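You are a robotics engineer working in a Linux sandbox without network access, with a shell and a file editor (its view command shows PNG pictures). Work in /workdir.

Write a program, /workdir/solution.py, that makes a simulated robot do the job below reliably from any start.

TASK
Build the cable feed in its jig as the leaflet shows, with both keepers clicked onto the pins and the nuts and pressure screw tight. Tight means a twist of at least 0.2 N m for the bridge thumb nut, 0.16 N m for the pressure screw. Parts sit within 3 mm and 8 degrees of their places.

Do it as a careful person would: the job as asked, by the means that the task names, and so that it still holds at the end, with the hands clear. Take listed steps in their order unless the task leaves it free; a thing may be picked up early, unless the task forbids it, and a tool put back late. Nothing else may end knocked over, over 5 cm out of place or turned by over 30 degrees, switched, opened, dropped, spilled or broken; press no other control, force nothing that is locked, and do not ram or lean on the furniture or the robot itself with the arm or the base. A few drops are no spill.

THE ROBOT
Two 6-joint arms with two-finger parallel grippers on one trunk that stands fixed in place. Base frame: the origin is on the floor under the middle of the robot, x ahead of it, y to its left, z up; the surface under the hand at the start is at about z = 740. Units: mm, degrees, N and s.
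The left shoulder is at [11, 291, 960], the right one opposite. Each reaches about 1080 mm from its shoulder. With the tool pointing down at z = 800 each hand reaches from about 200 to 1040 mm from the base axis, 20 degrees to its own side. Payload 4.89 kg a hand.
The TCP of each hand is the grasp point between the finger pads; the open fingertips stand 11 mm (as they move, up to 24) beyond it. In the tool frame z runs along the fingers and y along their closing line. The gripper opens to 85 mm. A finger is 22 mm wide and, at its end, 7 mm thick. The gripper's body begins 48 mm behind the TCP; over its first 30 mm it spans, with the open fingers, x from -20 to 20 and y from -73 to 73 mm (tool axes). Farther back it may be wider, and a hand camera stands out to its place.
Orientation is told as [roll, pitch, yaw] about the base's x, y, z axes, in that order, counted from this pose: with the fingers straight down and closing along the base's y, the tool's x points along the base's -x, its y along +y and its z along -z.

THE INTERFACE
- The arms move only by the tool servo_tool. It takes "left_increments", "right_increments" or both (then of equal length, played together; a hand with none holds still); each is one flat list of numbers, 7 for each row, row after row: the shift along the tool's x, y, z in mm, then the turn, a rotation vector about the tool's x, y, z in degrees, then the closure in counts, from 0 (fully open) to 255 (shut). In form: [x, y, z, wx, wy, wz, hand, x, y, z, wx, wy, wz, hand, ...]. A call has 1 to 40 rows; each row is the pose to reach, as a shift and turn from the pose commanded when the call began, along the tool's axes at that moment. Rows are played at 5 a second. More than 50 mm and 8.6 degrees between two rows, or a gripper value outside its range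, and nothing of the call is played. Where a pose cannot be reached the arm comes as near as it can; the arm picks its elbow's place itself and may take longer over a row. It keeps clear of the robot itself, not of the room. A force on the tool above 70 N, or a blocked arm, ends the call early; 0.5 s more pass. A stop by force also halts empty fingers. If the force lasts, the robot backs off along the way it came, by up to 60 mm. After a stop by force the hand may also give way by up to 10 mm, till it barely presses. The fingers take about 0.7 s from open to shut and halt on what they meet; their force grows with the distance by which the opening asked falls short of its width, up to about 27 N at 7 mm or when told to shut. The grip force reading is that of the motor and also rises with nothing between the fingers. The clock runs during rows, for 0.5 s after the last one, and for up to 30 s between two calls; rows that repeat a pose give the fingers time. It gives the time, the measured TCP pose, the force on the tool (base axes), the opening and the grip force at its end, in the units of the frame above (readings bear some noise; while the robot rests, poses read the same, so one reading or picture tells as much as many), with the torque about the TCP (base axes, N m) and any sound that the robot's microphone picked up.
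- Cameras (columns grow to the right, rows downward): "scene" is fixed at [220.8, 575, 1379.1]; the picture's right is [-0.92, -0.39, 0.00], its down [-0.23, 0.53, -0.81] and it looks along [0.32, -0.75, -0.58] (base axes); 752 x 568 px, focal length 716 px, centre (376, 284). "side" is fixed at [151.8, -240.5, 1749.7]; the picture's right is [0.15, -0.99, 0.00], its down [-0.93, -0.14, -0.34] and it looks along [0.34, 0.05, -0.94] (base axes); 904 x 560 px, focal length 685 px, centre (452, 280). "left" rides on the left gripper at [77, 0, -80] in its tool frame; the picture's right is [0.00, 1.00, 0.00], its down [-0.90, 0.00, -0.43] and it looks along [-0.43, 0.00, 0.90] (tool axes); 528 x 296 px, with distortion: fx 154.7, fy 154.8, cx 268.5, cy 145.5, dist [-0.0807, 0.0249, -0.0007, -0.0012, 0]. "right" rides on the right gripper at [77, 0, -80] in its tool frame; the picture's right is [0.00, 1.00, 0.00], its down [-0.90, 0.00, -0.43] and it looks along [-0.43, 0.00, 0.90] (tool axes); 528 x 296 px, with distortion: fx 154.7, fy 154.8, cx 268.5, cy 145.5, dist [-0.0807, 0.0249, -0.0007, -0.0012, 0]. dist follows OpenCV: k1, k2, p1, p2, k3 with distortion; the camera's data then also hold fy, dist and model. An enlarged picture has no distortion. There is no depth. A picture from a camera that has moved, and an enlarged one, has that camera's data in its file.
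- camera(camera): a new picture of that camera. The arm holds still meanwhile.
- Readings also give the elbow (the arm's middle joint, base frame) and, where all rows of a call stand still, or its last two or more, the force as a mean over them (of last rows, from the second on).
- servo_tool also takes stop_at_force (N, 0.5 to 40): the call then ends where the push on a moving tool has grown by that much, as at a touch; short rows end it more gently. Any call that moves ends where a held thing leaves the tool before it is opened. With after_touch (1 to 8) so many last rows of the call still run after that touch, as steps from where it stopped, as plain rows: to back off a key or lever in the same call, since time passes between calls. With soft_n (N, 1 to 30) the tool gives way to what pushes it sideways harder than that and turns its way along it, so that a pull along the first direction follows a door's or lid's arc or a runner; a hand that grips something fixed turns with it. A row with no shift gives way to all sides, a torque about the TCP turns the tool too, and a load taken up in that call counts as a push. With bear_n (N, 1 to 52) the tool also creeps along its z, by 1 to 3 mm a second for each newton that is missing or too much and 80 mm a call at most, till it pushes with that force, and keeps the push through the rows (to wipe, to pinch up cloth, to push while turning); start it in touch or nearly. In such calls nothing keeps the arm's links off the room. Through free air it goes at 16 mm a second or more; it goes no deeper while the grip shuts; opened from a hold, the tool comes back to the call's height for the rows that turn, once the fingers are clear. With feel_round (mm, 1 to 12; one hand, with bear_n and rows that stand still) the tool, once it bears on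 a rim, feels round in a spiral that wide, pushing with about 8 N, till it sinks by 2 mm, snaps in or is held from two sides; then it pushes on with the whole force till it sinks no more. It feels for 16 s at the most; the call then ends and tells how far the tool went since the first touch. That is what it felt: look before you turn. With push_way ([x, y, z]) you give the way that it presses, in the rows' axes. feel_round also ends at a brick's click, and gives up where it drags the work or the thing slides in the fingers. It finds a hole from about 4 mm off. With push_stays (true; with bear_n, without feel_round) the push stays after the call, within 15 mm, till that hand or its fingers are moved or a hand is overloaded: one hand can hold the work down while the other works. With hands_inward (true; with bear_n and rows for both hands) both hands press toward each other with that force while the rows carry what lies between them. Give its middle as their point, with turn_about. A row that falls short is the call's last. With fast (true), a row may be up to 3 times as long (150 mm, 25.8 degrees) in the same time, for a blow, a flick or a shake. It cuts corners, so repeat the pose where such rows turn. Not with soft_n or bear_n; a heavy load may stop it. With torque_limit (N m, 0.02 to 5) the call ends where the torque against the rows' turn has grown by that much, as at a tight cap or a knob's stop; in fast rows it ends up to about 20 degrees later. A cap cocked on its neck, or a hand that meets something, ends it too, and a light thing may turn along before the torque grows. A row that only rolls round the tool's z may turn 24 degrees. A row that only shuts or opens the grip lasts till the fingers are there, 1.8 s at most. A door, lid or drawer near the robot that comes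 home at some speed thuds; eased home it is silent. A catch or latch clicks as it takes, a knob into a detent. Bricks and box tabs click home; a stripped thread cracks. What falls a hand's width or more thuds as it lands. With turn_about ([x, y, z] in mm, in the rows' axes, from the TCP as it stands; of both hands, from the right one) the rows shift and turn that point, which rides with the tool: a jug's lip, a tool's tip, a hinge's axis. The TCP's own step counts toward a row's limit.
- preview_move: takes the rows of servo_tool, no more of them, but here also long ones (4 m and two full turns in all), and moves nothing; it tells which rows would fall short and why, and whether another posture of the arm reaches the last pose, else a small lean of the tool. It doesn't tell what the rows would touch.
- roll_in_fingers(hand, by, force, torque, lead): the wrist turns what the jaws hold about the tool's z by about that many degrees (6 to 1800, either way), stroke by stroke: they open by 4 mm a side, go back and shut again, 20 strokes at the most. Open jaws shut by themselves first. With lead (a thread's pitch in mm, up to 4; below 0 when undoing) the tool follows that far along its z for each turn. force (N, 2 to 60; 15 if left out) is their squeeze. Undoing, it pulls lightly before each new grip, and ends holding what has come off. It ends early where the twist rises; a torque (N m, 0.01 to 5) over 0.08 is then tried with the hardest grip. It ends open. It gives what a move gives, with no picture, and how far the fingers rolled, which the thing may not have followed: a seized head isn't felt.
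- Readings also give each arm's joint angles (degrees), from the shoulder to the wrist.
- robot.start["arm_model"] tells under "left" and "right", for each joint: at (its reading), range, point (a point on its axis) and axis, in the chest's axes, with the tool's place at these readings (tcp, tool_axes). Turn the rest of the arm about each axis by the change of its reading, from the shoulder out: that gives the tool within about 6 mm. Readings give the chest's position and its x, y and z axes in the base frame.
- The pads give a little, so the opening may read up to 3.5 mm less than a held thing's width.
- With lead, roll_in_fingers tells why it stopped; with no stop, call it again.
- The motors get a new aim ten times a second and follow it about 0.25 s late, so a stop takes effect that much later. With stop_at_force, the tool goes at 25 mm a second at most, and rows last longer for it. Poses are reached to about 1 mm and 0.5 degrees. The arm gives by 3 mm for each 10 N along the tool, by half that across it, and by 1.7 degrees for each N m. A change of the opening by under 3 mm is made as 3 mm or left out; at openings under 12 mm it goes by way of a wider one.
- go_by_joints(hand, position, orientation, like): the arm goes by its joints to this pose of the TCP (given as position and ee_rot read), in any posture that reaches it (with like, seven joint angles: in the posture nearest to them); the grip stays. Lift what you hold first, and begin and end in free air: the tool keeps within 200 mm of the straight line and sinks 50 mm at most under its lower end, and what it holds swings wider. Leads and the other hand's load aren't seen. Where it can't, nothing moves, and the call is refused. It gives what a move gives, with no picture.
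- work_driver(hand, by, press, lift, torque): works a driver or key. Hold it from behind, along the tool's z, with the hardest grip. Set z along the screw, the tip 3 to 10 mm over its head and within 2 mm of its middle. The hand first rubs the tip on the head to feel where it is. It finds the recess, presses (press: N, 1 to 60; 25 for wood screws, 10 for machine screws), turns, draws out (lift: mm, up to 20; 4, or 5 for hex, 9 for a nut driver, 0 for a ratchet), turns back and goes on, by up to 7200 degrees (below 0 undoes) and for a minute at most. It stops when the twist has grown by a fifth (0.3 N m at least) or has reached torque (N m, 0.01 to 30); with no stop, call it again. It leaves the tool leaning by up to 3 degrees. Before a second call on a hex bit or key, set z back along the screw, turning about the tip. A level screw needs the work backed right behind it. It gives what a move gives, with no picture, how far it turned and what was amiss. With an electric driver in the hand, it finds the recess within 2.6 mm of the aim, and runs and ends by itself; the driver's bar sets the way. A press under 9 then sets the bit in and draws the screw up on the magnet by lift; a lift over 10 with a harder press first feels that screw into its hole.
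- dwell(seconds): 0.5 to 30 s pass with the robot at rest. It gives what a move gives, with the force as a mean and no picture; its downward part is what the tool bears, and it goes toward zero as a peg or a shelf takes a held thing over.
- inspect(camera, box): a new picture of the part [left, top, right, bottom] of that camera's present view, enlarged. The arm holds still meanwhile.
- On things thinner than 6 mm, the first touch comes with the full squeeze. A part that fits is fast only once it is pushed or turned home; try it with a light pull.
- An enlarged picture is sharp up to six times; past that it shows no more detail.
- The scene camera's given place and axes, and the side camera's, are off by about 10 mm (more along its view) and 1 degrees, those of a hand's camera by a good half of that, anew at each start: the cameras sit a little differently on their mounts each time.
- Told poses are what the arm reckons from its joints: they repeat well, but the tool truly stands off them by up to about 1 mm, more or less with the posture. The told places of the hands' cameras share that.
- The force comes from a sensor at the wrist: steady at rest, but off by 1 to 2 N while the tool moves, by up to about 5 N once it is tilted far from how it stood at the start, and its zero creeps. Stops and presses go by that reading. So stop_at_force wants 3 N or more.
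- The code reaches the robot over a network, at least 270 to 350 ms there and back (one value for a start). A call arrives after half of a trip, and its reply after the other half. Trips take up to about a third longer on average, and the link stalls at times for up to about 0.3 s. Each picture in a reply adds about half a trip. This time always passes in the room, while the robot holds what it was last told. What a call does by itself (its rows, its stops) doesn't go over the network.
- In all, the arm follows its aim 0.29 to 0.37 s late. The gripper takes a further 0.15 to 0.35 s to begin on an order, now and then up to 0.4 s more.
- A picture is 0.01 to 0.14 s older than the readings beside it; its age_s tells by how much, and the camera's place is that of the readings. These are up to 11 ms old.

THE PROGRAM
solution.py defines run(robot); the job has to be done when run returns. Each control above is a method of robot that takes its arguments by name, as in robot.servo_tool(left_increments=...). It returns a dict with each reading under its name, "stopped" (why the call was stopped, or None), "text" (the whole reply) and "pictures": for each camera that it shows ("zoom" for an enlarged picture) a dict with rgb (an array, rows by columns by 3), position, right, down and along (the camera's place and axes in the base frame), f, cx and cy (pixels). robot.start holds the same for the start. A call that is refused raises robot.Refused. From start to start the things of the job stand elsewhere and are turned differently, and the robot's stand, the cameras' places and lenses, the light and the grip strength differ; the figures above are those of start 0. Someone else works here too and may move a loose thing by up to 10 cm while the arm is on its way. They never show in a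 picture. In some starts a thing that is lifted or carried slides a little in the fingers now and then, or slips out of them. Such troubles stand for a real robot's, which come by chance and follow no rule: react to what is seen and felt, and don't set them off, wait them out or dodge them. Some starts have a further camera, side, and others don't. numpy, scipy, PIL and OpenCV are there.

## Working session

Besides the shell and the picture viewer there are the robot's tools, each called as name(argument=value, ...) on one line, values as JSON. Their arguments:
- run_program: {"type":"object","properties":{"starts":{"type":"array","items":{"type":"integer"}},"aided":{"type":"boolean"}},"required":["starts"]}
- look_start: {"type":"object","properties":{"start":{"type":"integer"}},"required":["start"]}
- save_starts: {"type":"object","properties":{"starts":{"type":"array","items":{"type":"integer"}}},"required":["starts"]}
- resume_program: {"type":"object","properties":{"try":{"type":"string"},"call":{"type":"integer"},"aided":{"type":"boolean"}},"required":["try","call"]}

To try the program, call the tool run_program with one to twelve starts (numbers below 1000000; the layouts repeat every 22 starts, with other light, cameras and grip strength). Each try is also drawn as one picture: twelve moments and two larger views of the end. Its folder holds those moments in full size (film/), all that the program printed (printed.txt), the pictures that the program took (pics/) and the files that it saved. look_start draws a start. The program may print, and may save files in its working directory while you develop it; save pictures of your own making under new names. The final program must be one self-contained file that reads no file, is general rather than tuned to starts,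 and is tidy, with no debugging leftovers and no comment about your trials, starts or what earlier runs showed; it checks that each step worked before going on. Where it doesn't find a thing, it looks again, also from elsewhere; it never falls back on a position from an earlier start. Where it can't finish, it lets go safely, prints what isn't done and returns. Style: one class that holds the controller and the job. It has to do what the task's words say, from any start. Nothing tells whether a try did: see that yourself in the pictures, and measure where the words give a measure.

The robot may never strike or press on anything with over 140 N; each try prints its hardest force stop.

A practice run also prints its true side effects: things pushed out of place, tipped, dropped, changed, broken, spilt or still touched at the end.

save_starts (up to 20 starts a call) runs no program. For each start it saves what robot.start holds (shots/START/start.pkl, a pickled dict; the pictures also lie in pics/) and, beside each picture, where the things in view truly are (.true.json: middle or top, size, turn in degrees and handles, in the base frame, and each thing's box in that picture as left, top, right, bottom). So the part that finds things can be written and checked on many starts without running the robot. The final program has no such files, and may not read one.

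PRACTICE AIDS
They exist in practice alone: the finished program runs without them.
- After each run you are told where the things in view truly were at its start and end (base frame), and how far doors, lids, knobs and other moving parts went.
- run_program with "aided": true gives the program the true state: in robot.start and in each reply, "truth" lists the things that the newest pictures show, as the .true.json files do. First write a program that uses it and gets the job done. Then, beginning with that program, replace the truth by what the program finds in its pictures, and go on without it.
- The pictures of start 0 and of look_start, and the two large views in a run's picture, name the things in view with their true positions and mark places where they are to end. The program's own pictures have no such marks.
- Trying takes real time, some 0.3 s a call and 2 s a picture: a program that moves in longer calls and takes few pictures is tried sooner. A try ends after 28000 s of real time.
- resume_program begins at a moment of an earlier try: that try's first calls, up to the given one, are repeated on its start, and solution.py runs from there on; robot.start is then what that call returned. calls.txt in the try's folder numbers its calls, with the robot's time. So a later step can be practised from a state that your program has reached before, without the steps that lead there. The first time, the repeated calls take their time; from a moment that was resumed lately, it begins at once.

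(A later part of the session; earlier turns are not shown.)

```bash
cd /workdir && cat src/d_search.py src/d_spot.py
```

```text
# ---------------------------------------------------------------- searching pictures for shapes

def coarse(view, point, grain):
    """The view shrunk to about `grain` mm a pixel at a point, with a map of its edges for each of eight normals."""
    shrink = max(1.0, grain * view.f / carry(inverse(view.eye), point)[2])
    width = 24 * round(view.size[0] / shrink / 24)
    if width not in view.smaller:
        k = width / view.size[0]
        rgb = cv2.resize(view.rgb, None, fx=k, fy=k, interpolation=cv2.INTER_AREA).astype(np.float32)
        down, right = np.gradient(np.log(cv2.GaussianBlur(rgb, (0, 0), 0.6) + 25), axis=(0, 1))
        maps = []
        for t in np.arange(8) * np.pi / 8:
            c, s = np.cos(t), np.sin(t)
            slope = np.linalg.norm(right * c + down * s, axis=2)
            step = np.round(np.array([s, c]) * 1.2).astype(int)
            crest = (slope >= np.roll(slope, step, (0, 1))) & (slope > np.roll(slope, -step, (0, 1)))
            slope = crest * np.maximum(slope - np.linalg.norm(down * c - right * s, axis=2), 0)
            strength = (slope ** 2 / (slope ** 2 + EDGE_SLOPE ** 2)).astype(np.float32)
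            maps.append(np.minimum(3 * cv2.GaussianBlur(strength, (0, 0), 1.2), 1)
                        - 2 * cv2.GaussianBlur(strength, (0, 0), 6))
        view.smaller[width] = Record(rgb=rgb, eye=view.eye, f=view.f * k, centre=(view.centre + 0.5) * k - 0.5,
                                     size=np.array(rgb.shape[1::-1]), edges=np.array(maps),
                                     colours=colour_names(rgb, view.wood))
    return view.smaller[width]


def rays(view, pixels):
    """Directions, in the camera's frame, of the rays through pixels."""
    return np.concatenate([(pixels - view.centre) / view.f, np.ones_like(pixels[..., :1])], -1)


def stencil(view, body, T):
    """Where to read a view's maps for a body at a pose: map numbers, pixels, weights and a score to begin with.

    Maps 0 to 7 hold edges; map 8 holds the body's colour, which counts for it inside its outline and against it outside.
    """
    _, pixels, normals, length = seen_edges(view, body, T)
    if len(pixels) < 8:
        return None
    layers = np.round(np.arctan2(normals[:, 1], normals[:, 0]) * 8 / np.pi).astype(int) % 8
    beside = np.vstack([pixels + 2.2 * normals, pixels - 2.2 * normals])
    back = inverse(T)
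    inside = np.isfinite(entry(body, back[:3, 3], rays(view, beside) @ back[:3, :3].T, 0))
    shares = np.where(inside, 1 / max(inside.sum(), 1), -1 / max((~inside).sum(), 1))
    plenty = (length.sum() / body.usual) ** 0.6
    return (np.r_[layers, np.full(len(beside), 8)], np.vstack([pixels, beside]),
            np.r_[plenty * length / length.sum(), COLOUR_WEIGHT * shares], 0.2 * (1 - plenty))


def search(views, body, poses, reach, colours=(), grain=1.0):
    """Slides each pose level by up to `reach` and scores it on the views; gives (score, pose) pairs, the best first."""
    steps = np.arange(-int(reach / grain / 1.5), int(reach / grain / 1.5) + 1) * grain * 1.5
    shifts = np.stack(np.meshgrid(steps, steps, [0]), -1).reshape(-1, 3)
    scores = np.zeros((len(poses), len(shifts)))
    for view in views:
        view = coarse(view, poses[0][:3, 3], grain)
        colour = np.isin(view.colours, colours)
        border = int(3 * reach / grain) + 8
        maps = np.pad(np.concatenate([view.edges, colour[None]], dtype=np.float32), ((0, 0), (border, border), (border, border)))
        strides = np.array([1, maps.shape[2]])
        back = inverse(view.eye)
        for score, T in zip(scores, poses):
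            marks = stencil(view, body, back @ T)
            if marks:
                layers, pixels, weights, base = marks
                moves = project(view, carry(back, T[:3, 3] + shifts)) - project(view, carry(back, T[:3, 3]))
                moves = np.clip(np.round(moves), 4 - border, border - 4).astype(int) @ strides
                spots = layers * maps[0].size + (np.round(pixels).astype(int) + border) @ strides
                score += (base + maps.ravel()[moves[:, None] + spots] @ weights) / len(views)
    found = [(score.max(), shifted(T, shifts[score.argmax()])) for score, T in zip(scores, poses)]
    return sorted(found, key=lambda pair: -pair[0])


def refine(views, body, T, slack, spreads, screens=()):
    """Fits a body's pose to views, within a slack of shifts and turns; screens are (shape, pose) pairs.

    Gives the pose and the share of the body's edges that was found.
    """
    def moved(x):
        return pose(T[:3, 3] + x[:3], turn(x[3:]) @ T[:3, :3])

    backs = [inverse(view.eye) for view in views]
    hiding = [[(screen, back @ place) for screen, place in [*screens, view.hand]] for view, back in zip(views, backs)]
    x, found, _ = fit_edges(views, body, lambda x: [back @ moved(x) for back in backs], np.zeros(6), slack, spreads, hiding)
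    return moved(x), found


def from_above(view, xs, ys, z):
    """The view's colours laid on a level grid (rows along x), and where the view shows the grid at all."""
    points = np.stack(np.broadcast_arrays(xs[:, None], ys, z), -1)
    ahead = carry(inverse(view.eye), points)
    pixels = project(view, ahead)
    shown = (ahead[..., 2] > 1) & (pixels >= 0).all(-1) & (pixels <= view.size - 1).all(-1)
    return pixels, shown


def chroma(rgb):
    """Redness, blueness and brightness, as logarithms."""
    logs = np.log(np.asarray(rgb, np.float32) + 6)
    return np.stack([logs[..., 0] - logs[..., 1], logs[..., 2] - logs[..., 1], logs.mean(-1)], -1)


COLOUR_WEIGHT = 0.6
SHADES = {"wood": [(0, 0), (0.05, -0.08), (0.1, -0.14)], "mat": [(-0.35, 0.13), (-0.27, 0.08), (-0.16, 0.02)],
          "grey": [(-0.17, 0.3), (-0.1, 0.2)], "red": [(0.8, 0.05), (0.4, 0.15), (0.9, -0.2)],
          "copper": [(0.25, -0.3), (0.35, -0.5), (0.48, -0.65)], "blue": [(-0.7, 0.85), (-0.4, 0.65)],
          "yellow": [(0.05, -0.38), (0.13, -0.6), (0.22, -0.9)]}


def colour_names(rgb, wood):
    """The name of each pixel's colour, judged against the board's wood."""
    colours = chroma(cv2.GaussianBlur(rgb, (0, 0), 0.6)) - wood
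    names, shades = zip(*[(name, shade) for name, listed in SHADES.items() for shade in listed])
    named = np.array(names)[((colours[..., None, :2] - np.float32(shades)) ** 2).sum(-1).argmin(-1)]
    return np.where((named == "grey") & (colours[..., 2] < -0.55), "black", named)


def find_board(view):
    """The pose of the jig's frame, from the wooden board that stands out warm against the mat; None if it does not show."""
    cell, (x0, x1, y0, y1) = 4.0, BOARD
    below = view.eye[:3, 3] + view.eye[:3, 2] * (BOARD_HEIGHT - view.eye[2, 3]) / view.eye[2, 2]
    xs, ys = np.arange(-400, 401, cell), np.arange(-600, 601, cell)
    inner = np.ones((int((x1 - x0) / cell), int((y1 - y0) / cell)), np.float32)
    rim = 1 - np.pad(inner, 6)
    kernel = np.pad(inner, 6) / inner.sum() - rim / rim.sum()
    best = None
    for yaw in range(-24, 25, 3):
        frame = pose(below, turn(Z * yaw))
        pixels, shown = from_above(Record(**{**vars(view), "eye": inverse(frame) @ view.eye}), xs, ys, 0)
        colours = sample(chroma(view.rgb), pixels)
        warmth = colours[..., 0] - 0.5 * colours[..., 1]
        warmth = np.where(shown & (warmth < 0.6), np.clip(warmth, -0.15, 0.3), 0).astype(np.float32)
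        scores = cv2.filter2D(warmth, -1, kernel, borderType=cv2.BORDER_CONSTANT)
        i, j = np.unravel_index(scores.argmax(), scores.shape)
        if best is None or scores[i, j] > best.score:
            within = (np.abs(xs - xs[i]) < 110)[:, None] & (np.abs(ys - ys[j]) < 300) & shown
            best = Record(score=scores[i, j], wood=np.median(colours[within], 0),
                          pose=frame @ pose((xs[i] - (x0 + x1) / 2, ys[j] - (y0 + y1) / 2, 0)))
    return best if best.score > 0.12 else None


# ---------------------------------------------------------------- recognising loose parts

def ground(x, y):
    """The height of the board or the table."""
    return np.where((x > BOARD[0]) & (x < BOARD[1]) & (y > BOARD[2]) & (y < BOARD[3]), 0.0, TABLE_Z)


def alike(kind, A, B):
    """The angle between two poses of a part, but for the turns that leave it the same."""
    relative = A[:3, :3].T @ B[:3, :3]
    twins = np.array(kind.twins)[:, :3, :3]
    if kind.axis is None:
        return np.degrees(np.arccos(np.clip((np.einsum("nij,ij->n", twins, relative).max() - 1) / 2, -1, 1)))
    return np.degrees(np.arccos(np.clip((twins @ kind.axis @ (relative @ kind.axis)).max(), -1, 1)))


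def resting_poses(kind):
    """The ways in which a part can lie on a level surface at the origin."""
    if not hasattr(kind, "lying"):
        kind.lying, step = [], 180 / np.ceil(kind.radius / 1.9)
        for up, yaw in itertools.product(kind.rests, np.arange(0, 360, step)):
            T = pose(R=turn(Z * yaw) @ swing(up, Z))
            if all(alike(kind, T, other) > 0.4 * step for other in kind.lying):
                kind.lying.append(shifted(T, -Z * carry(T, kind.body.skin)[:, 2].min()))
    return kind.lying


def climb(views, kind, score, T, grain):
    """Tilts, turns and lifts a pose for as long as that makes it score better, then fits its edges."""
    twist = min(12, 300 / kind.radius)
    for _ in range(6):
        tries = [pose(T[:3, 3], turn(a * axis) @ T[:3, :3]) for axis in (X * 9, Y * 9, Z * twist / 2) for a in SIDES]
        tries += [shifted(T, a * Z * rise) for a in SIDES for rise in (3, 8)]
        better, moved = search(views, kind.outline, tries, 4 * grain, kind.colours, grain)[0]
        if better < score + 0.005:
            break
        score, T = better, moved
    T, _ = refine(views, kind.body, T, [8, 8, 8, 15, 15, 15], grain * np.array([3, 2, 1.5, 1]))
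    return search(views, kind.outline, [T], 0, kind.colours, grain)[0]


def recognise(views, kind, spot, reach, grain, keep=3):
    """The likeliest poses of a part that lies near a spot, as (score, pose) pairs with the best first."""
    around = kind.radius * np.array([[1, -1, 0, 0], [0, 0, 1, -1]])
    levels = set(ground(spot[0] + around[0], spot[1] + around[1])) | {float(ground(*spot[:2]))}
    if len(spot) > 2:
        levels = {round(max(spot[2] - 10, 0))} | levels if spot[2] > 25 else levels
    poses = [shifted(T, (*spot[:2], level)) for level in levels for T in resting_poses(kind)]
    leads = []
    for score, T in search(views, kind.outline, poses, reach, kind.colours, grain):
        if len(leads) < keep and all(alike(kind, T, other) > 25 for _, other in leads):
            leads.append((score, T))
    if leads[0][0] > 0.35:
        leads = [climb(views, kind, score, T, grain) for score, T in leads]
    return sorted(leads, key=lambda pair: -pair[0])


def silhouette(view, body, T):
    """The pixels of a view that a body covers."""
    mask = np.zeros(view.size[::-1], np.uint8)
    boxes = list(zip(body.low, body.high))
    for radius, centre, axis, half in body.rods:
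        boxes.append([centre + a * np.where(np.eye(3)[axis], half, 0.9 * radius) for a in SIDES])
    for low, high in boxes:
        corners = carry(inverse(view.eye) @ T, list(itertools.product(*zip(low, high))))
        if corners[:, 2].min() > 10:
            cv2.fillConvexPoly(mask, cv2.convexHull(np.round(project(view, corners)).astype(np.int32)), 1)
    return mask


def disc(size):
    return cv2.getStructuringElement(cv2.MORPH_ELLIPSE, (int(size) | 1, int(size) | 1))


CELL = 3.0
GRID_X, GRID_Y = np.arange(-270, 301, CELL), np.arange(-480, 481, CELL)


def erase(views, body, T, colours):
    """Strikes a known thing's colours out of the survey views."""
    for view in views:
        view.free &= (cv2.dilate(silhouette(view, body, T), disc(5)) == 0) | ~np.isin(view.colours, colours)


def gather(views, masks, height, unseen=0.0):
    """The mean of the views' masks on the grid, at a height over the ground."""
    total, count = 0, 0
    for view, mask in zip(views, masks):
        pixels, shown = from_above(view, GRID_X, GRID_Y, ground(GRID_X[:, None], GRID_Y) + height)
        shown &= sample(view.hidden, pixels) == 0
        total, count = total + shown * sample(mask.astype(np.float32), pixels), count + shown
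    return np.where(count > 0, total / np.maximum(count, 1), unseen)


def keep_out(views):
    """The cells of the grid that are taken by large things beside the board, or lie beyond the table."""
    taken = gather(views, [~np.isin(view.colours, ("wood", "mat")) for view in views], 0, 1.0) > 0.5
    taken = (taken & (ground(GRID_X[:, None], GRID_Y) < 0)).astype(np.uint8)
    taken = binary_fill_holes(cv2.morphologyEx(taken, cv2.MORPH_CLOSE, disc(3))).astype(np.uint8)
    return cv2.morphologyEx(taken, cv2.MORPH_OPEN, disc(54 / CELL))


def leads_for(views, kind, barred, most):
    """Spots where the views show patches of a part's colours that nothing else explains."""
    heat = gather(views, [np.isin(view.colours, kind.colours) & view.free for view in views], 12)
    heat = cv2.GaussianBlur((heat * (barred == 0)).astype(np.float32), (0, 0), 0.35 * kind.radius / CELL)
    peaks = np.argwhere((heat == cv2.dilate(heat, disc(1.2 * kind.radius / CELL))) & (heat > 0.06))
    peaks = peaks[np.argsort(-heat[tuple(peaks.T)])[:most]]
    return [np.array([GRID_X[i], GRID_Y[j]]) for i, j in peaks]


def best_views(views, spot, radius):
    """The three views that show a spot most directly."""
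    def awkwardness(view):
        point = np.array([*spot, 10.0])
        ahead = carry(inverse(view.eye), point)
        pixel, room = project(view, ahead), min(radius, 30) * view.f / ahead[2]
        inside = (pixel > room).all() and (pixel < view.size - room).all()
        back = inverse(view.hand[1])
        clear = open_to(view.hand[0], carry(back, [point]), carry(back, view.eye[:3, 3]), 2)[0]
        return angle(view.eye[:3, 3] - point, Z) + 100 * (not (inside and clear))

    ranked = sorted(views, key=awkwardness)
    return ranked[:1] + [view for view in ranked[1:3] if awkwardness(view) < 100]


def take_stock(views, wanted, fitted):
    """Finds the wanted kinds of loose parts in survey views; gives them and the cells that large things take."""
    smalls = [coarse(view, view.point, 1.0) for view in views]
    for small, view in zip(smalls, views):
        small.hidden = cv2.dilate(silhouette(small, *view.hand), disc(5))
        small.free = small.hidden == 0
    erase(smalls, JIG, np.eye(4), ("grey", "black", "red"))
    erase(smalls, HOLDERS, np.eye(4), ("grey",))
    for part in fitted:
        erase(smalls, part.kind.body, part.pose, part.kind.colours + ["grey", "black"])
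    taken = keep_out(smalls)
    barred, parts = cv2.dilate(taken, disc(3)), []
    for group in LOOKALIKES:
        missing = [kind for kind in wanted if any(kind is other for other in group)]
        kinds, finds = [kind for kind in group if any(kind is other for other in missing)], []
        for spot in leads_for(smalls, kinds[0], barred, len(missing) + 2) if kinds else ():
            near = best_views(views, spot, kinds[0].radius)
            fits = [recognise(near, kind, spot, 8 + 0.35 * kind.radius, 1.2, 3)[0] for kind in kinds]
            top = max(score for score, _ in fits)
            finds += [Record(kind=kind, pose=T, score=score, rank=score + 3 * (score - top))
                      for kind, (score, T) in zip(kinds, fits)]
        for find in sorted(finds, key=lambda find: -find.rank):
            print("   ", find.kind.name, find.pose[:3, 3].round(), round(find.score, 2)) if VERBOSE else 0  # DEV
            needed = [i for i, kind in enumerate(missing) if kind is find.kind]
            others = [(part.kind.body, part.pose) for part in parts]
            if needed and find.score > 0.55 and clearance(carry(find.pose, find.kind.body.skin[::5]), others) > -4:
                parts.append(find)
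                del missing[needed[0]]
                erase(smalls, find.kind.body, find.pose, find.kind.colours + ["grey", "black"])
    return parts, taken
VERBOSE = False  # DEV
```

```bash
cd /workdir && cat src/e_class.py dev/hook.py dev/h_collect.py dev/lib.py dev/t_survey.py
```

```text
# ---------------------------------------------------------------- tool poses

def upright(tips, yaw=0.0, width=85.0, lean=(0, 0, 0)):
    """The tool's pose with its fingertips at a point, turned by yaw and then leaned by a rotation vector."""
    R = turn(lean) @ turn(Z * yaw) @ DOWN
    return pose(tips - finger_reach(width) * R[:, 2], R)


def attitude(T):
    """A tool pose as position, lean and yaw, so that poses can be blended."""
    lean = swing(-Z, T[:3, 2])
    level = lean.T @ T[:3, :3] @ DOWN
    return np.r_[T[:3, 3], turn_of(lean), np.degrees(np.arctan2(level[1, 0], level[0, 0]))]


def between(A, B, stride, twist=8.0):
    """Poses from A to B, at most a stride and a twist apart."""
    a, b = attitude(A), attitude(B)
    n = int(max(np.linalg.norm(b[:3] - a[:3]) / stride, (np.linalg.norm(b[3:6] - a[3:6]) + abs(b[6] - a[6])) / twist)) + 1
    return [pose(x[:3], turn(x[3:6]) @ turn(Z * x[6]) @ DOWN) for x in np.linspace(a, b, n + 1)[1:]]


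def counts_for(width):
    return int(np.clip(round((85.2 - width) * 3), 0, 255))


class CableFeed:
    """Builds the cable feed with two arms and their cameras."""

    def __init__(self, robot):
        self.robot = robot
        self.reply = robot.start
        self.left, self.right = self.hands = [self.new_hand("left", 1), self.new_hand("right", -1)]

    def new_hand(self, name, side):
        """What is known of a hand: base takes its readings to the jig's frame, lens corrects its camera's told pose."""
        hand = Record(name=name, side=side, base=np.eye(4), lens=np.eye(4), counts=0, wood=None,
                      optics=self.robot.start["pictures"][name])
        hand.aim = self.told(hand)
        hand.mount = inverse(hand.aim) @ make_view(hand.optics).told
        return hand

    # ------------------------------------------------------------ readings and motion

    def read(self, hand, what):
        return np.array(self.reply[f"{hand.name}_{what}"], float)

    def told(self, hand):
        return pose(self.read(hand, "position"),
                    Rotation.from_euler("xyz", self.read(hand, "ee_rot"), degrees=True).as_matrix() @ DOWN)

    def tool(self, hand):
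        return hand.base @ self.told(hand)

    def width(self, hand):
        return float(self.read(hand, "width"))

    def rows(self, hand, poses):
        back = inverse(hand.base @ hand.aim)
        return [float(n) for T in poses for n in (*(back @ T)[:3, 3], *turn_of(back @ T), hand.counts)]

    def play(self, hand, poses, **options):
        """Runs the tool through poses; False if the robot stopped on the way."""
        for first in range(0, len(poses), 40):
            batch = poses[first:first + 40]
            self.reply = self.robot.servo_tool(**{hand.name + "_increments": self.rows(hand, batch)}, **options)
            hand.aim = inverse(hand.base) @ batch[-1]
            if self.reply["stopped"] or gap(hand.aim, self.told(hand))[0] > 1.5:
                hand.aim = self.told(hand)
            if self.reply["stopped"]:
                return False
        return True

    def move(self, hand, *goals, stride=40, **options):
        """Moves the tool in straight lines through the goals, resting a moment at each corner."""
        poses = [hand.base @ hand.aim]
        for goal in goals:
            poses += poses[-1:] * (len(poses) > 1) + between(poses[-1], goal, stride)
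        return self.play(hand, poses[1:], **options)

    def park(self, hand):
        self.move(hand, upright((-100, hand.side * 430, 300)))

    # ------------------------------------------------------------ looking

    def look(self, hand, point, zoom):
        """An enlarged picture round a point from the hand's camera."""
        optics = hand.optics
        ahead = carry(inverse(self.tool(hand) @ hand.mount @ hand.lens), point)
        slope = ahead[:2] / max(ahead[2], 1)
        square = slope @ slope
        bend = 1 + optics["dist"][0] * square + optics["dist"][1] * square ** 2
        size = np.array(optics["rgb"].shape[1::-1])
        half = size / 2 / np.clip(zoom, 1, 6)
        middle = np.clip((optics["cx"], optics["cy"]) + optics["f"] * bend * slope, half, size - half)
        box = [int(round(n)) for n in (*(middle - half), *(middle + half))]
        view = make_view(self.robot.inspect(camera=hand.name, box=box)["pictures"]["zoom"])
        view.eye, view.wood = hand.base @ view.told @ hand.lens, hand.wood
        view.hand = gripper(round(self.width(hand))).jaws, self.tool(hand)
        return view

    def viewpoint(self, hand, point, away, yaw=0.0, pitch=0.0):
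        """The tool pose from which the camera sees a point straight ahead, clear of the fingers."""
        R = turn(Z * yaw) @ turn(Y * pitch) @ DOWN
        sight = R @ hand.mount[:3, :3] @ unit((0, -0.2, 1))
        return pose(point - away * sight - R @ hand.mount[:3, 3], R)

    def find_bench(self, hand):
        """Finds the board from high up and takes the jig's frame from it, roughly."""
        for x, y, yaw in ((520, 0, 0), (440, 120, 15), (620, 120, -15)):
            spot = np.array([x, hand.side * y, BOARD_HEIGHT])
            self.move(hand, self.viewpoint(hand, spot, 450, yaw, 10))
            board = find_board(self.look(hand, spot, 1.15))
            if board:
                hand.base, hand.wood = inverse(board.pose), board.wood
                return
        raise Unfinished("the board is not in sight")

    def calibrate(self, hand):
        """Looks at the jig from several sides to learn where it stands and how the camera sits on the hand."""
        middle, views, sights = 40 * Z, [], []
        for away, yaw, pitch in ((300, 0, 10), (240, 0, -15), (230, 0, 30), (250, 90, 0), (260, -90, 0),
                                 (230, 50, 25), (330, -45, -10)):
            self.move(hand, self.viewpoint(hand, middle, away, yaw, pitch))
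            view = self.look(hand, middle, away / 115)
            guesses = [pose(Z * z, turn(Z * twist)) for z in (-9, 0, 9) for twist in (-4, 0, 4)]
            fits = [refine([view], JIG, T, [20, 20, 20, 2, 2, 5], (4, 3, 2, 1.5, 1, 0.6))
                    for _, T in search([view], JIG, guesses, 42, grain=1.5)[:3]]
            T, found = max(fits, key=lambda fit: fit[1])
            print("calib", hand.name, away, yaw, pitch, T[:3, 3].round(1), turn_of(T).round(2), [round(f, 2) for _, f in fits])  # DEV
            if found > 0.4:
                views.append(view)
                sights.append(inverse(view.eye) @ T)
        if len(views) < 4:
            raise Unfinished("the jig is not in sight")
        corners = JIG.points[::150]

        def place(x):
            return [inverse(hand.base @ view.told @ nudge(x[:6])) @ nudge(x[6:]) for view in views]

        def misses(x):
            return np.concatenate([(carry(A, corners) - carry(B, corners)).ravel() for A, B in zip(place(x), sights)])

        x = least_squares(misses, np.zeros(12), loss="soft_l1").x
        hiding = [[(view.hand[0], inverse(view.eye) @ view.hand[1])] for view in views]
        x, found, _ = fit_edges(views, JIG, place, x, [15, 15, 15, 2, 2, 2, 50, 50, 20, 0.2, 0.2, 9], (1.5, 1, 0.7, 0.5), hiding)
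        print("calib", x.round(2), found, np.abs(misses(x)).max())  # DEV
        hand.lens, hand.base = nudge(x[:6]), inverse(nudge(x[6:])) @ hand.base
        print("jig at", inverse(hand.base)[:3, 3].round(2), turn_of(inverse(hand.base)).round(2))  # DEV
import pickle, time, os
np.set_printoptions(suppress=True, linewidth=200, precision=2)
def slim(v):
    d={k:x for k,x in vars(v).items() if k not in('smooth','smaller','hand')}
    d['tool']=v.hand[1]; d['width']=v.width; return d
class Dev(CableFeed):
    n=0; tag=''
    def look(self,hand,point,zoom):
        v=CableFeed.look(self,hand,point,zoom); v.width=round(self.width(hand)); v.who=hand.name; v.point=np.array(point,float); v.base=hand.base; v.lens=hand.lens
        v.name=f'v{self.n:03d}_{self.tag}'; self.n+=1
        pickle.dump(slim(v),open(v.name+'.pkl','wb'))
        return v
_print=print
def print(*a): _print(*a,file=open('log.txt','a'))
def run(robot):
    j=Dev(robot)
    truth=robot.start['truth']; pickle.dump(truth,open('truth.pkl','wb'))
    j.move(j.right,upright((450,-520,1060)))
    for h in j.hands:
        j.tag='bench'; j.find_bench(h)
        j.tag='cal'; j.calibrate(h)
        j.tag='survey'
        for x,y in((-100,90),(-100,290),(80,290),(80,90)):
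            p=np.array([x,h.side*y,0.]); j.move(h,j.viewpoint(h,p,340,0,5)); j.look(h,p+(0,h.side*(20 if y<200 else -20),0),1.9)
        things=truth['things'] if isinstance(truth,dict) else truth
        seen=set()
        for k,t in enumerate(things):
            p=carry(h.base,t['centre'])
            if p[1]*h.side<0 or tuple(t['centre']) in seen: continue
            if t['name'] in seen and t['name'] in('axle pin','cable guide'): continue
            seen|={tuple(t['centre']),t['name']}
            j.tag=f'close{k}'
            for dx,dy in((0,-90),(-50,90)):
                j.move(h,shifted(j.viewpoint(h,p,270),(dx,dy,0))); j.look(h,p,2.7 if max(t['size'])>100 else 4.5)
        j.park(h)
import sys,glob,pickle,time,json
sys.path.insert(0,'/workdir')
exec(''.join(open(f).read() for f in sorted(glob.glob('/workdir/src/*.py'))))
np.set_printoptions(suppress=True, linewidth=200, precision=2)
def loadv(f):
    d=pickle.load(open(f,'rb')); v=Record(**d); v.smaller={}; v.smooth=np.log(cv2.GaussianBlur(v.rgb.astype(np.float32),(0,0),0.8)+25); v.hand=(gripper(v.width).jaws,v.tool); return v
def draw(v,items,s=1,screens=True,im=None):
    if im is None: im=cv2.resize(v.rgb[:,:,::-1].copy(),None,fx=s,fy=s,interpolation=cv2.INTER_CUBIC)
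    back=inverse(v.eye)
    for it in items:
        body,T=it[:2]; col=it[2] if len(it)>2 else (0,255,0)
        _,px,_,_=seen_edges(v,body,back@T,[(v.hand[0],back@v.hand[1])] if screens else ())
        for p in px:
            q=((p+.5)*s-.5).round().astype(int); im[q[1],q[0]]=col
            if s>1: im[q[1]+1,q[0]]=col;im[q[1],q[0]+1]=col
    cv2.putText(im,getattr(v,'name',''),(3,13),0,0.45,(0,0,255),1)
    return im
def tile(ims,cols,out='/workdir/pics/m.png'):
    h=max(i.shape[0] for i in ims);w=max(i.shape[1] for i in ims)
    ims=[np.pad(i,((0,h-i.shape[0]),(0,w-i.shape[1]),(0,0))) for i in ims]
    while len(ims)%cols: ims.append(np.zeros_like(ims[0]))
    cv2.imwrite(out,np.vstack([np.hstack(ims[i:i+cols]) for i in range(0,len(ims),cols)]))
from lib import *
import lib
ALL=[k for k in KINDS for _ in k.seats]
def truth(s):
    T=pickle.load(open(f'runs/011_start{s}/truth.pkl','rb')); b=[t for t in T if t['name']=='feed bridge'][0]['centre']
    J=np.array([b[0]-85,b[1]+185,757.]); return [(t['name'].replace('bridge thumb','thumb'),t['centre']-J,t) for t in T]
if __name__=='__main__':
  lib.VERBOSE=len(sys.argv)==2
  for s in sys.argv[1:]:
    V=[loadv(f) for f in sorted(glob.glob(f'runs/011_start{s}/v*_survey.pkl'))]
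    t0=time.process_time(); P,tk=take_stock(V,ALL,[])
    bad=[]
    for n,c,t in truth(s):
        d=min([np.linalg.norm(carry(p.pose,p.kind.body.bounds.mean(0))-c) for p in P if p.kind.name==n],default=99)
        if d>4.5: bad.append((n,c.round(),round(d)))
    print(s,len(P),f'{time.process_time()-t0:.0f}s','min',min((round(p.score,2),p.kind.name) for p in P),bad,flush=True)
    if lib.VERBOSE: tile([draw(v,[(p.kind.outline,p.pose) for p in P]) for v in V],3)
```

```bash
cd /workdir && ls runs runs/011_start0 | head -120; ls pics; export OMP_NUM_THREADS=1 OPENBLAS_NUM_THREADS=1; PYTHONPATH=dev python3 dev/t_survey.py 0
```

```text
runs:
003_start0
004_start10
005_start0
006_start0
007_start0
008_start0
009_start0
009_start5
010_start5
011_start0
011_start1
011_start13
011_start15
011_start16
011_start19
011_start20
011_start3
011_start4
011_start9

runs/011_start0:
calls.txt
film
film.png
log.txt
pics
printed.txt
solution.py
truth.pkl
v000_bench.pkl
v001_cal.pkl
v002_cal.pkl
v003_cal.pkl
v004_cal.pkl
v005_cal.pkl
v006_cal.pkl
v007_cal.pkl
v008_survey.pkl
v009_survey.pkl
v010_survey.pkl
v011_survey.pkl
v012_close0.pkl
v013_close0.pkl
v014_close1.pkl
v015_close1.pkl
v016_close2.pkl
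v017_close2.pkl
v018_close5.pkl
v019_close5.pkl
v020_close11.pkl
v021_close11.pkl
v022_close14.pkl
v023_close14.pkl
v024_bench.pkl
v025_cal.pkl
v026_cal.pkl
v027_cal.pkl
v028_cal.pkl
v029_cal.pkl
v030_cal.pkl
v031_cal.pkl
v032_survey.pkl
v033_survey.pkl
v034_survey.pkl
v035_survey.pkl
v036_close3.pkl
v037_close3.pkl
v038_close4.pkl
v039_close4.pkl
v040_close8.pkl
v041_close8.pkl
v042_close9.pkl
v043_close9.pkl
v044_close10.pkl
v045_close10.pkl
v046_close12.pkl
v047_close12.pkl
v048_close13.pkl
v049_close13.pkl
v050_close15.pkl
v051_close15.pkl
m.png
m1.png
m2.pngTraceback (most recent call last):
  File "/workdir/dev/t_survey.py", line 1, in <module>
    from lib import *
  File "/workdir/dev/lib.py", line 3, in <module>
    exec(''.join(open(f).read() for f in sorted(glob.glob('/workdir/src/*.py'))))
    ~~~~^^^^^^^^^^^^^^^^^^^^^^^^^^^^^^^^^^^^^^^^^^^^^^^^^^^^^^^^^^^^^^^^^^^^^^^^^
  File "<string>", line 5, in <module>
ModuleNotFoundError: No module named 'cv2'
```

View /workdir/start0/pics/000_scene.png

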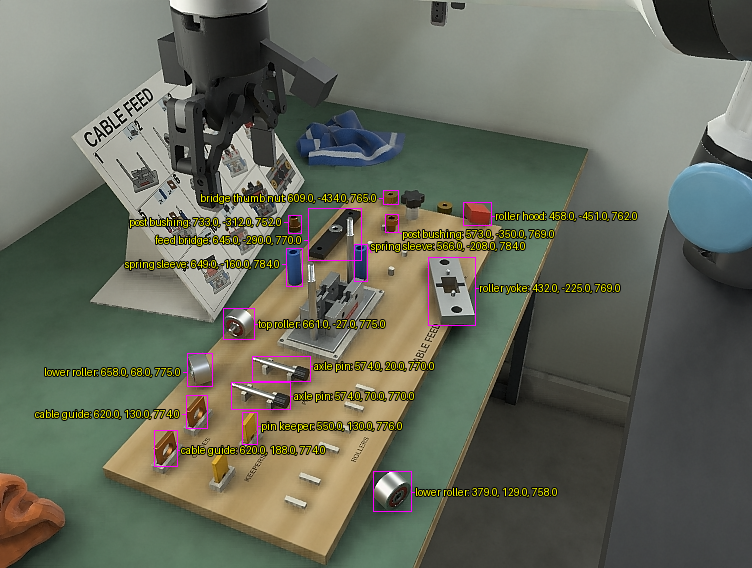

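```bash
cd /workdir && echo $PYTHONPATH; export OMP_NUM_THREADS=1 OPENBLAS_NUM_THREADS=1; python3 dev/t_survey.py 0; cat dev/t4.py
```

```text
    feed bridge [  85. -185.   12.] 1.15
    feed bridge [-145. -155.   -4.] 0.25
    feed bridge [   1. -301.    5.] 0.25
    roller yoke [-128. -120.    9.] 1.07
    roller yoke [-128. -120.    9.] 1.07
    roller yoke [  -6. -337.    6.] 0.26
    pressure screw [  -3. -298.   36.] 1.04
    pressure screw [-17. 124.   7.] 0.32
    pressure screw [-17. 172.   7.] 0.29
    roller hood [-102. -345.    6.] 1.22
    roller hood [ 95. 170.  16.] 0.28
    roller hood [97. 78. 33.] 0.25
    spring sleeve [ 89. -55.  27.] 1.22
    spring sleeve [   6. -103.   27.] 1.14
    spring sleeve [ 234. -439.  -15.] 0.75
    spring sleeve [ 163. -494.   -7.] 0.6
    lower roller [-180.  234.    1.] 1.0
    top roller [101.  78.  18.] 0.92
    lower roller [ 98. 171.  20.] 0.85
    lower roller [101.  78.  18.] 0.87
    lower roller [170.  41.  -7.] 0.47
    top roller [ 98. 171.  20.] 0.73
    top roller [174.  50.  -1.] 0.41
    top roller [281.  85.   2.] 0.19
    top roller [-180.  234.    1.] 0.77
    lower roller [280.  86.   1.] 0.14
    axle pin [ 14. 125.  14.] 0.81
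    axle pin [168.  21. -13.] 0.59
    axle pin [ 12. 176.  15.] 0.57
    axle pin [293.  79.  -9.] 0.34
    thumb nut [  49. -329.    9.] 1.18
    thumb nut [ -42. -360.   -8.] 1.16
    pin keeper [-10. 293.  19.] 0.88
    pin keeper [ -9. 235.  19.] 0.85
    thumb nut [ 175. -208.  -16.] 0.5
    pin keeper [ 167. -201.    2.] 0.38
    thumb nut [ -7. 234.  17.] 0.64
    thumb nut [ -6. 294.  14.] 0.58
    pin keeper [  46. -319.   21.] 0.51
    pin keeper [ -48. -360.   -0.] 0.45
    post bushing [  13. -245.   12.] 1.2
    post bushing [ 173. -207.   -4.] 1.05
    cable guide [286. 414.  -3.] 0.62
    post bushing [216. 395.  -8.] 0.62
    cable guide [126. 404.   0.] 0.53
    post bushing [172. 395.  -9.] 0.5
    post bushing [124. 403.  -8.] 0.5
    post bushing [267. 406.  -7.] 0.54
    cable guide [159. 391.  -5.] 0.43
    cable guide [210. 397.   0.] 0.41
    cable guide [ 170. -206.   -4.] 0.49
    cable guide [   9. -249.   17.] 0.5
0 18 33s min (np.float64(0.59), 'axle pin') [('cable guide', array([ 60., 235.,  17.]), 289), ('axle pin', array([ 14., 175.,  13.]), 50), ('cable guide', array([ 60., 293.,  17.]), 257)]
from lib import *
s=sys.argv[1]
V=[loadv(f) for f in sorted(glob.glob(f'runs/011_start{s}/v*_survey.pkl'))]
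ims=[]
for kind,p in((PIN,(14,125,13)),(GUIDE,(60,235,17)),(BRIDGE,(85,-185,11))):
    T=pose(p); near=best_views(V,np.array(p[:2]),kind.radius)
    print(kind.name,kind.outline.usual,[v.name for v in near],'true',search(near,kind.outline,[T],0,kind.colours,1.2)[0][0],'edges only',search(near,kind.outline,[T],0,(),1.2)[0][0])
    R=recognise(near,kind,np.array(p[:2]),15,1.2)
    for sc,U in R: print('  ',round(sc,2),U[:3,3],turn_of(U))
    for v in near:
        c=project(v,carry(inverse(v.eye),p)).astype(int)*4; im=np.pad(draw(v,[(kind.outline,T),(kind.outline,R[0][1],(0,0,255))],4),((150,150),(250,250),(0,0)))
        ims.append(im[c[1]:c[1]+300,c[0]:c[0]+500])
tile(ims,3)
```

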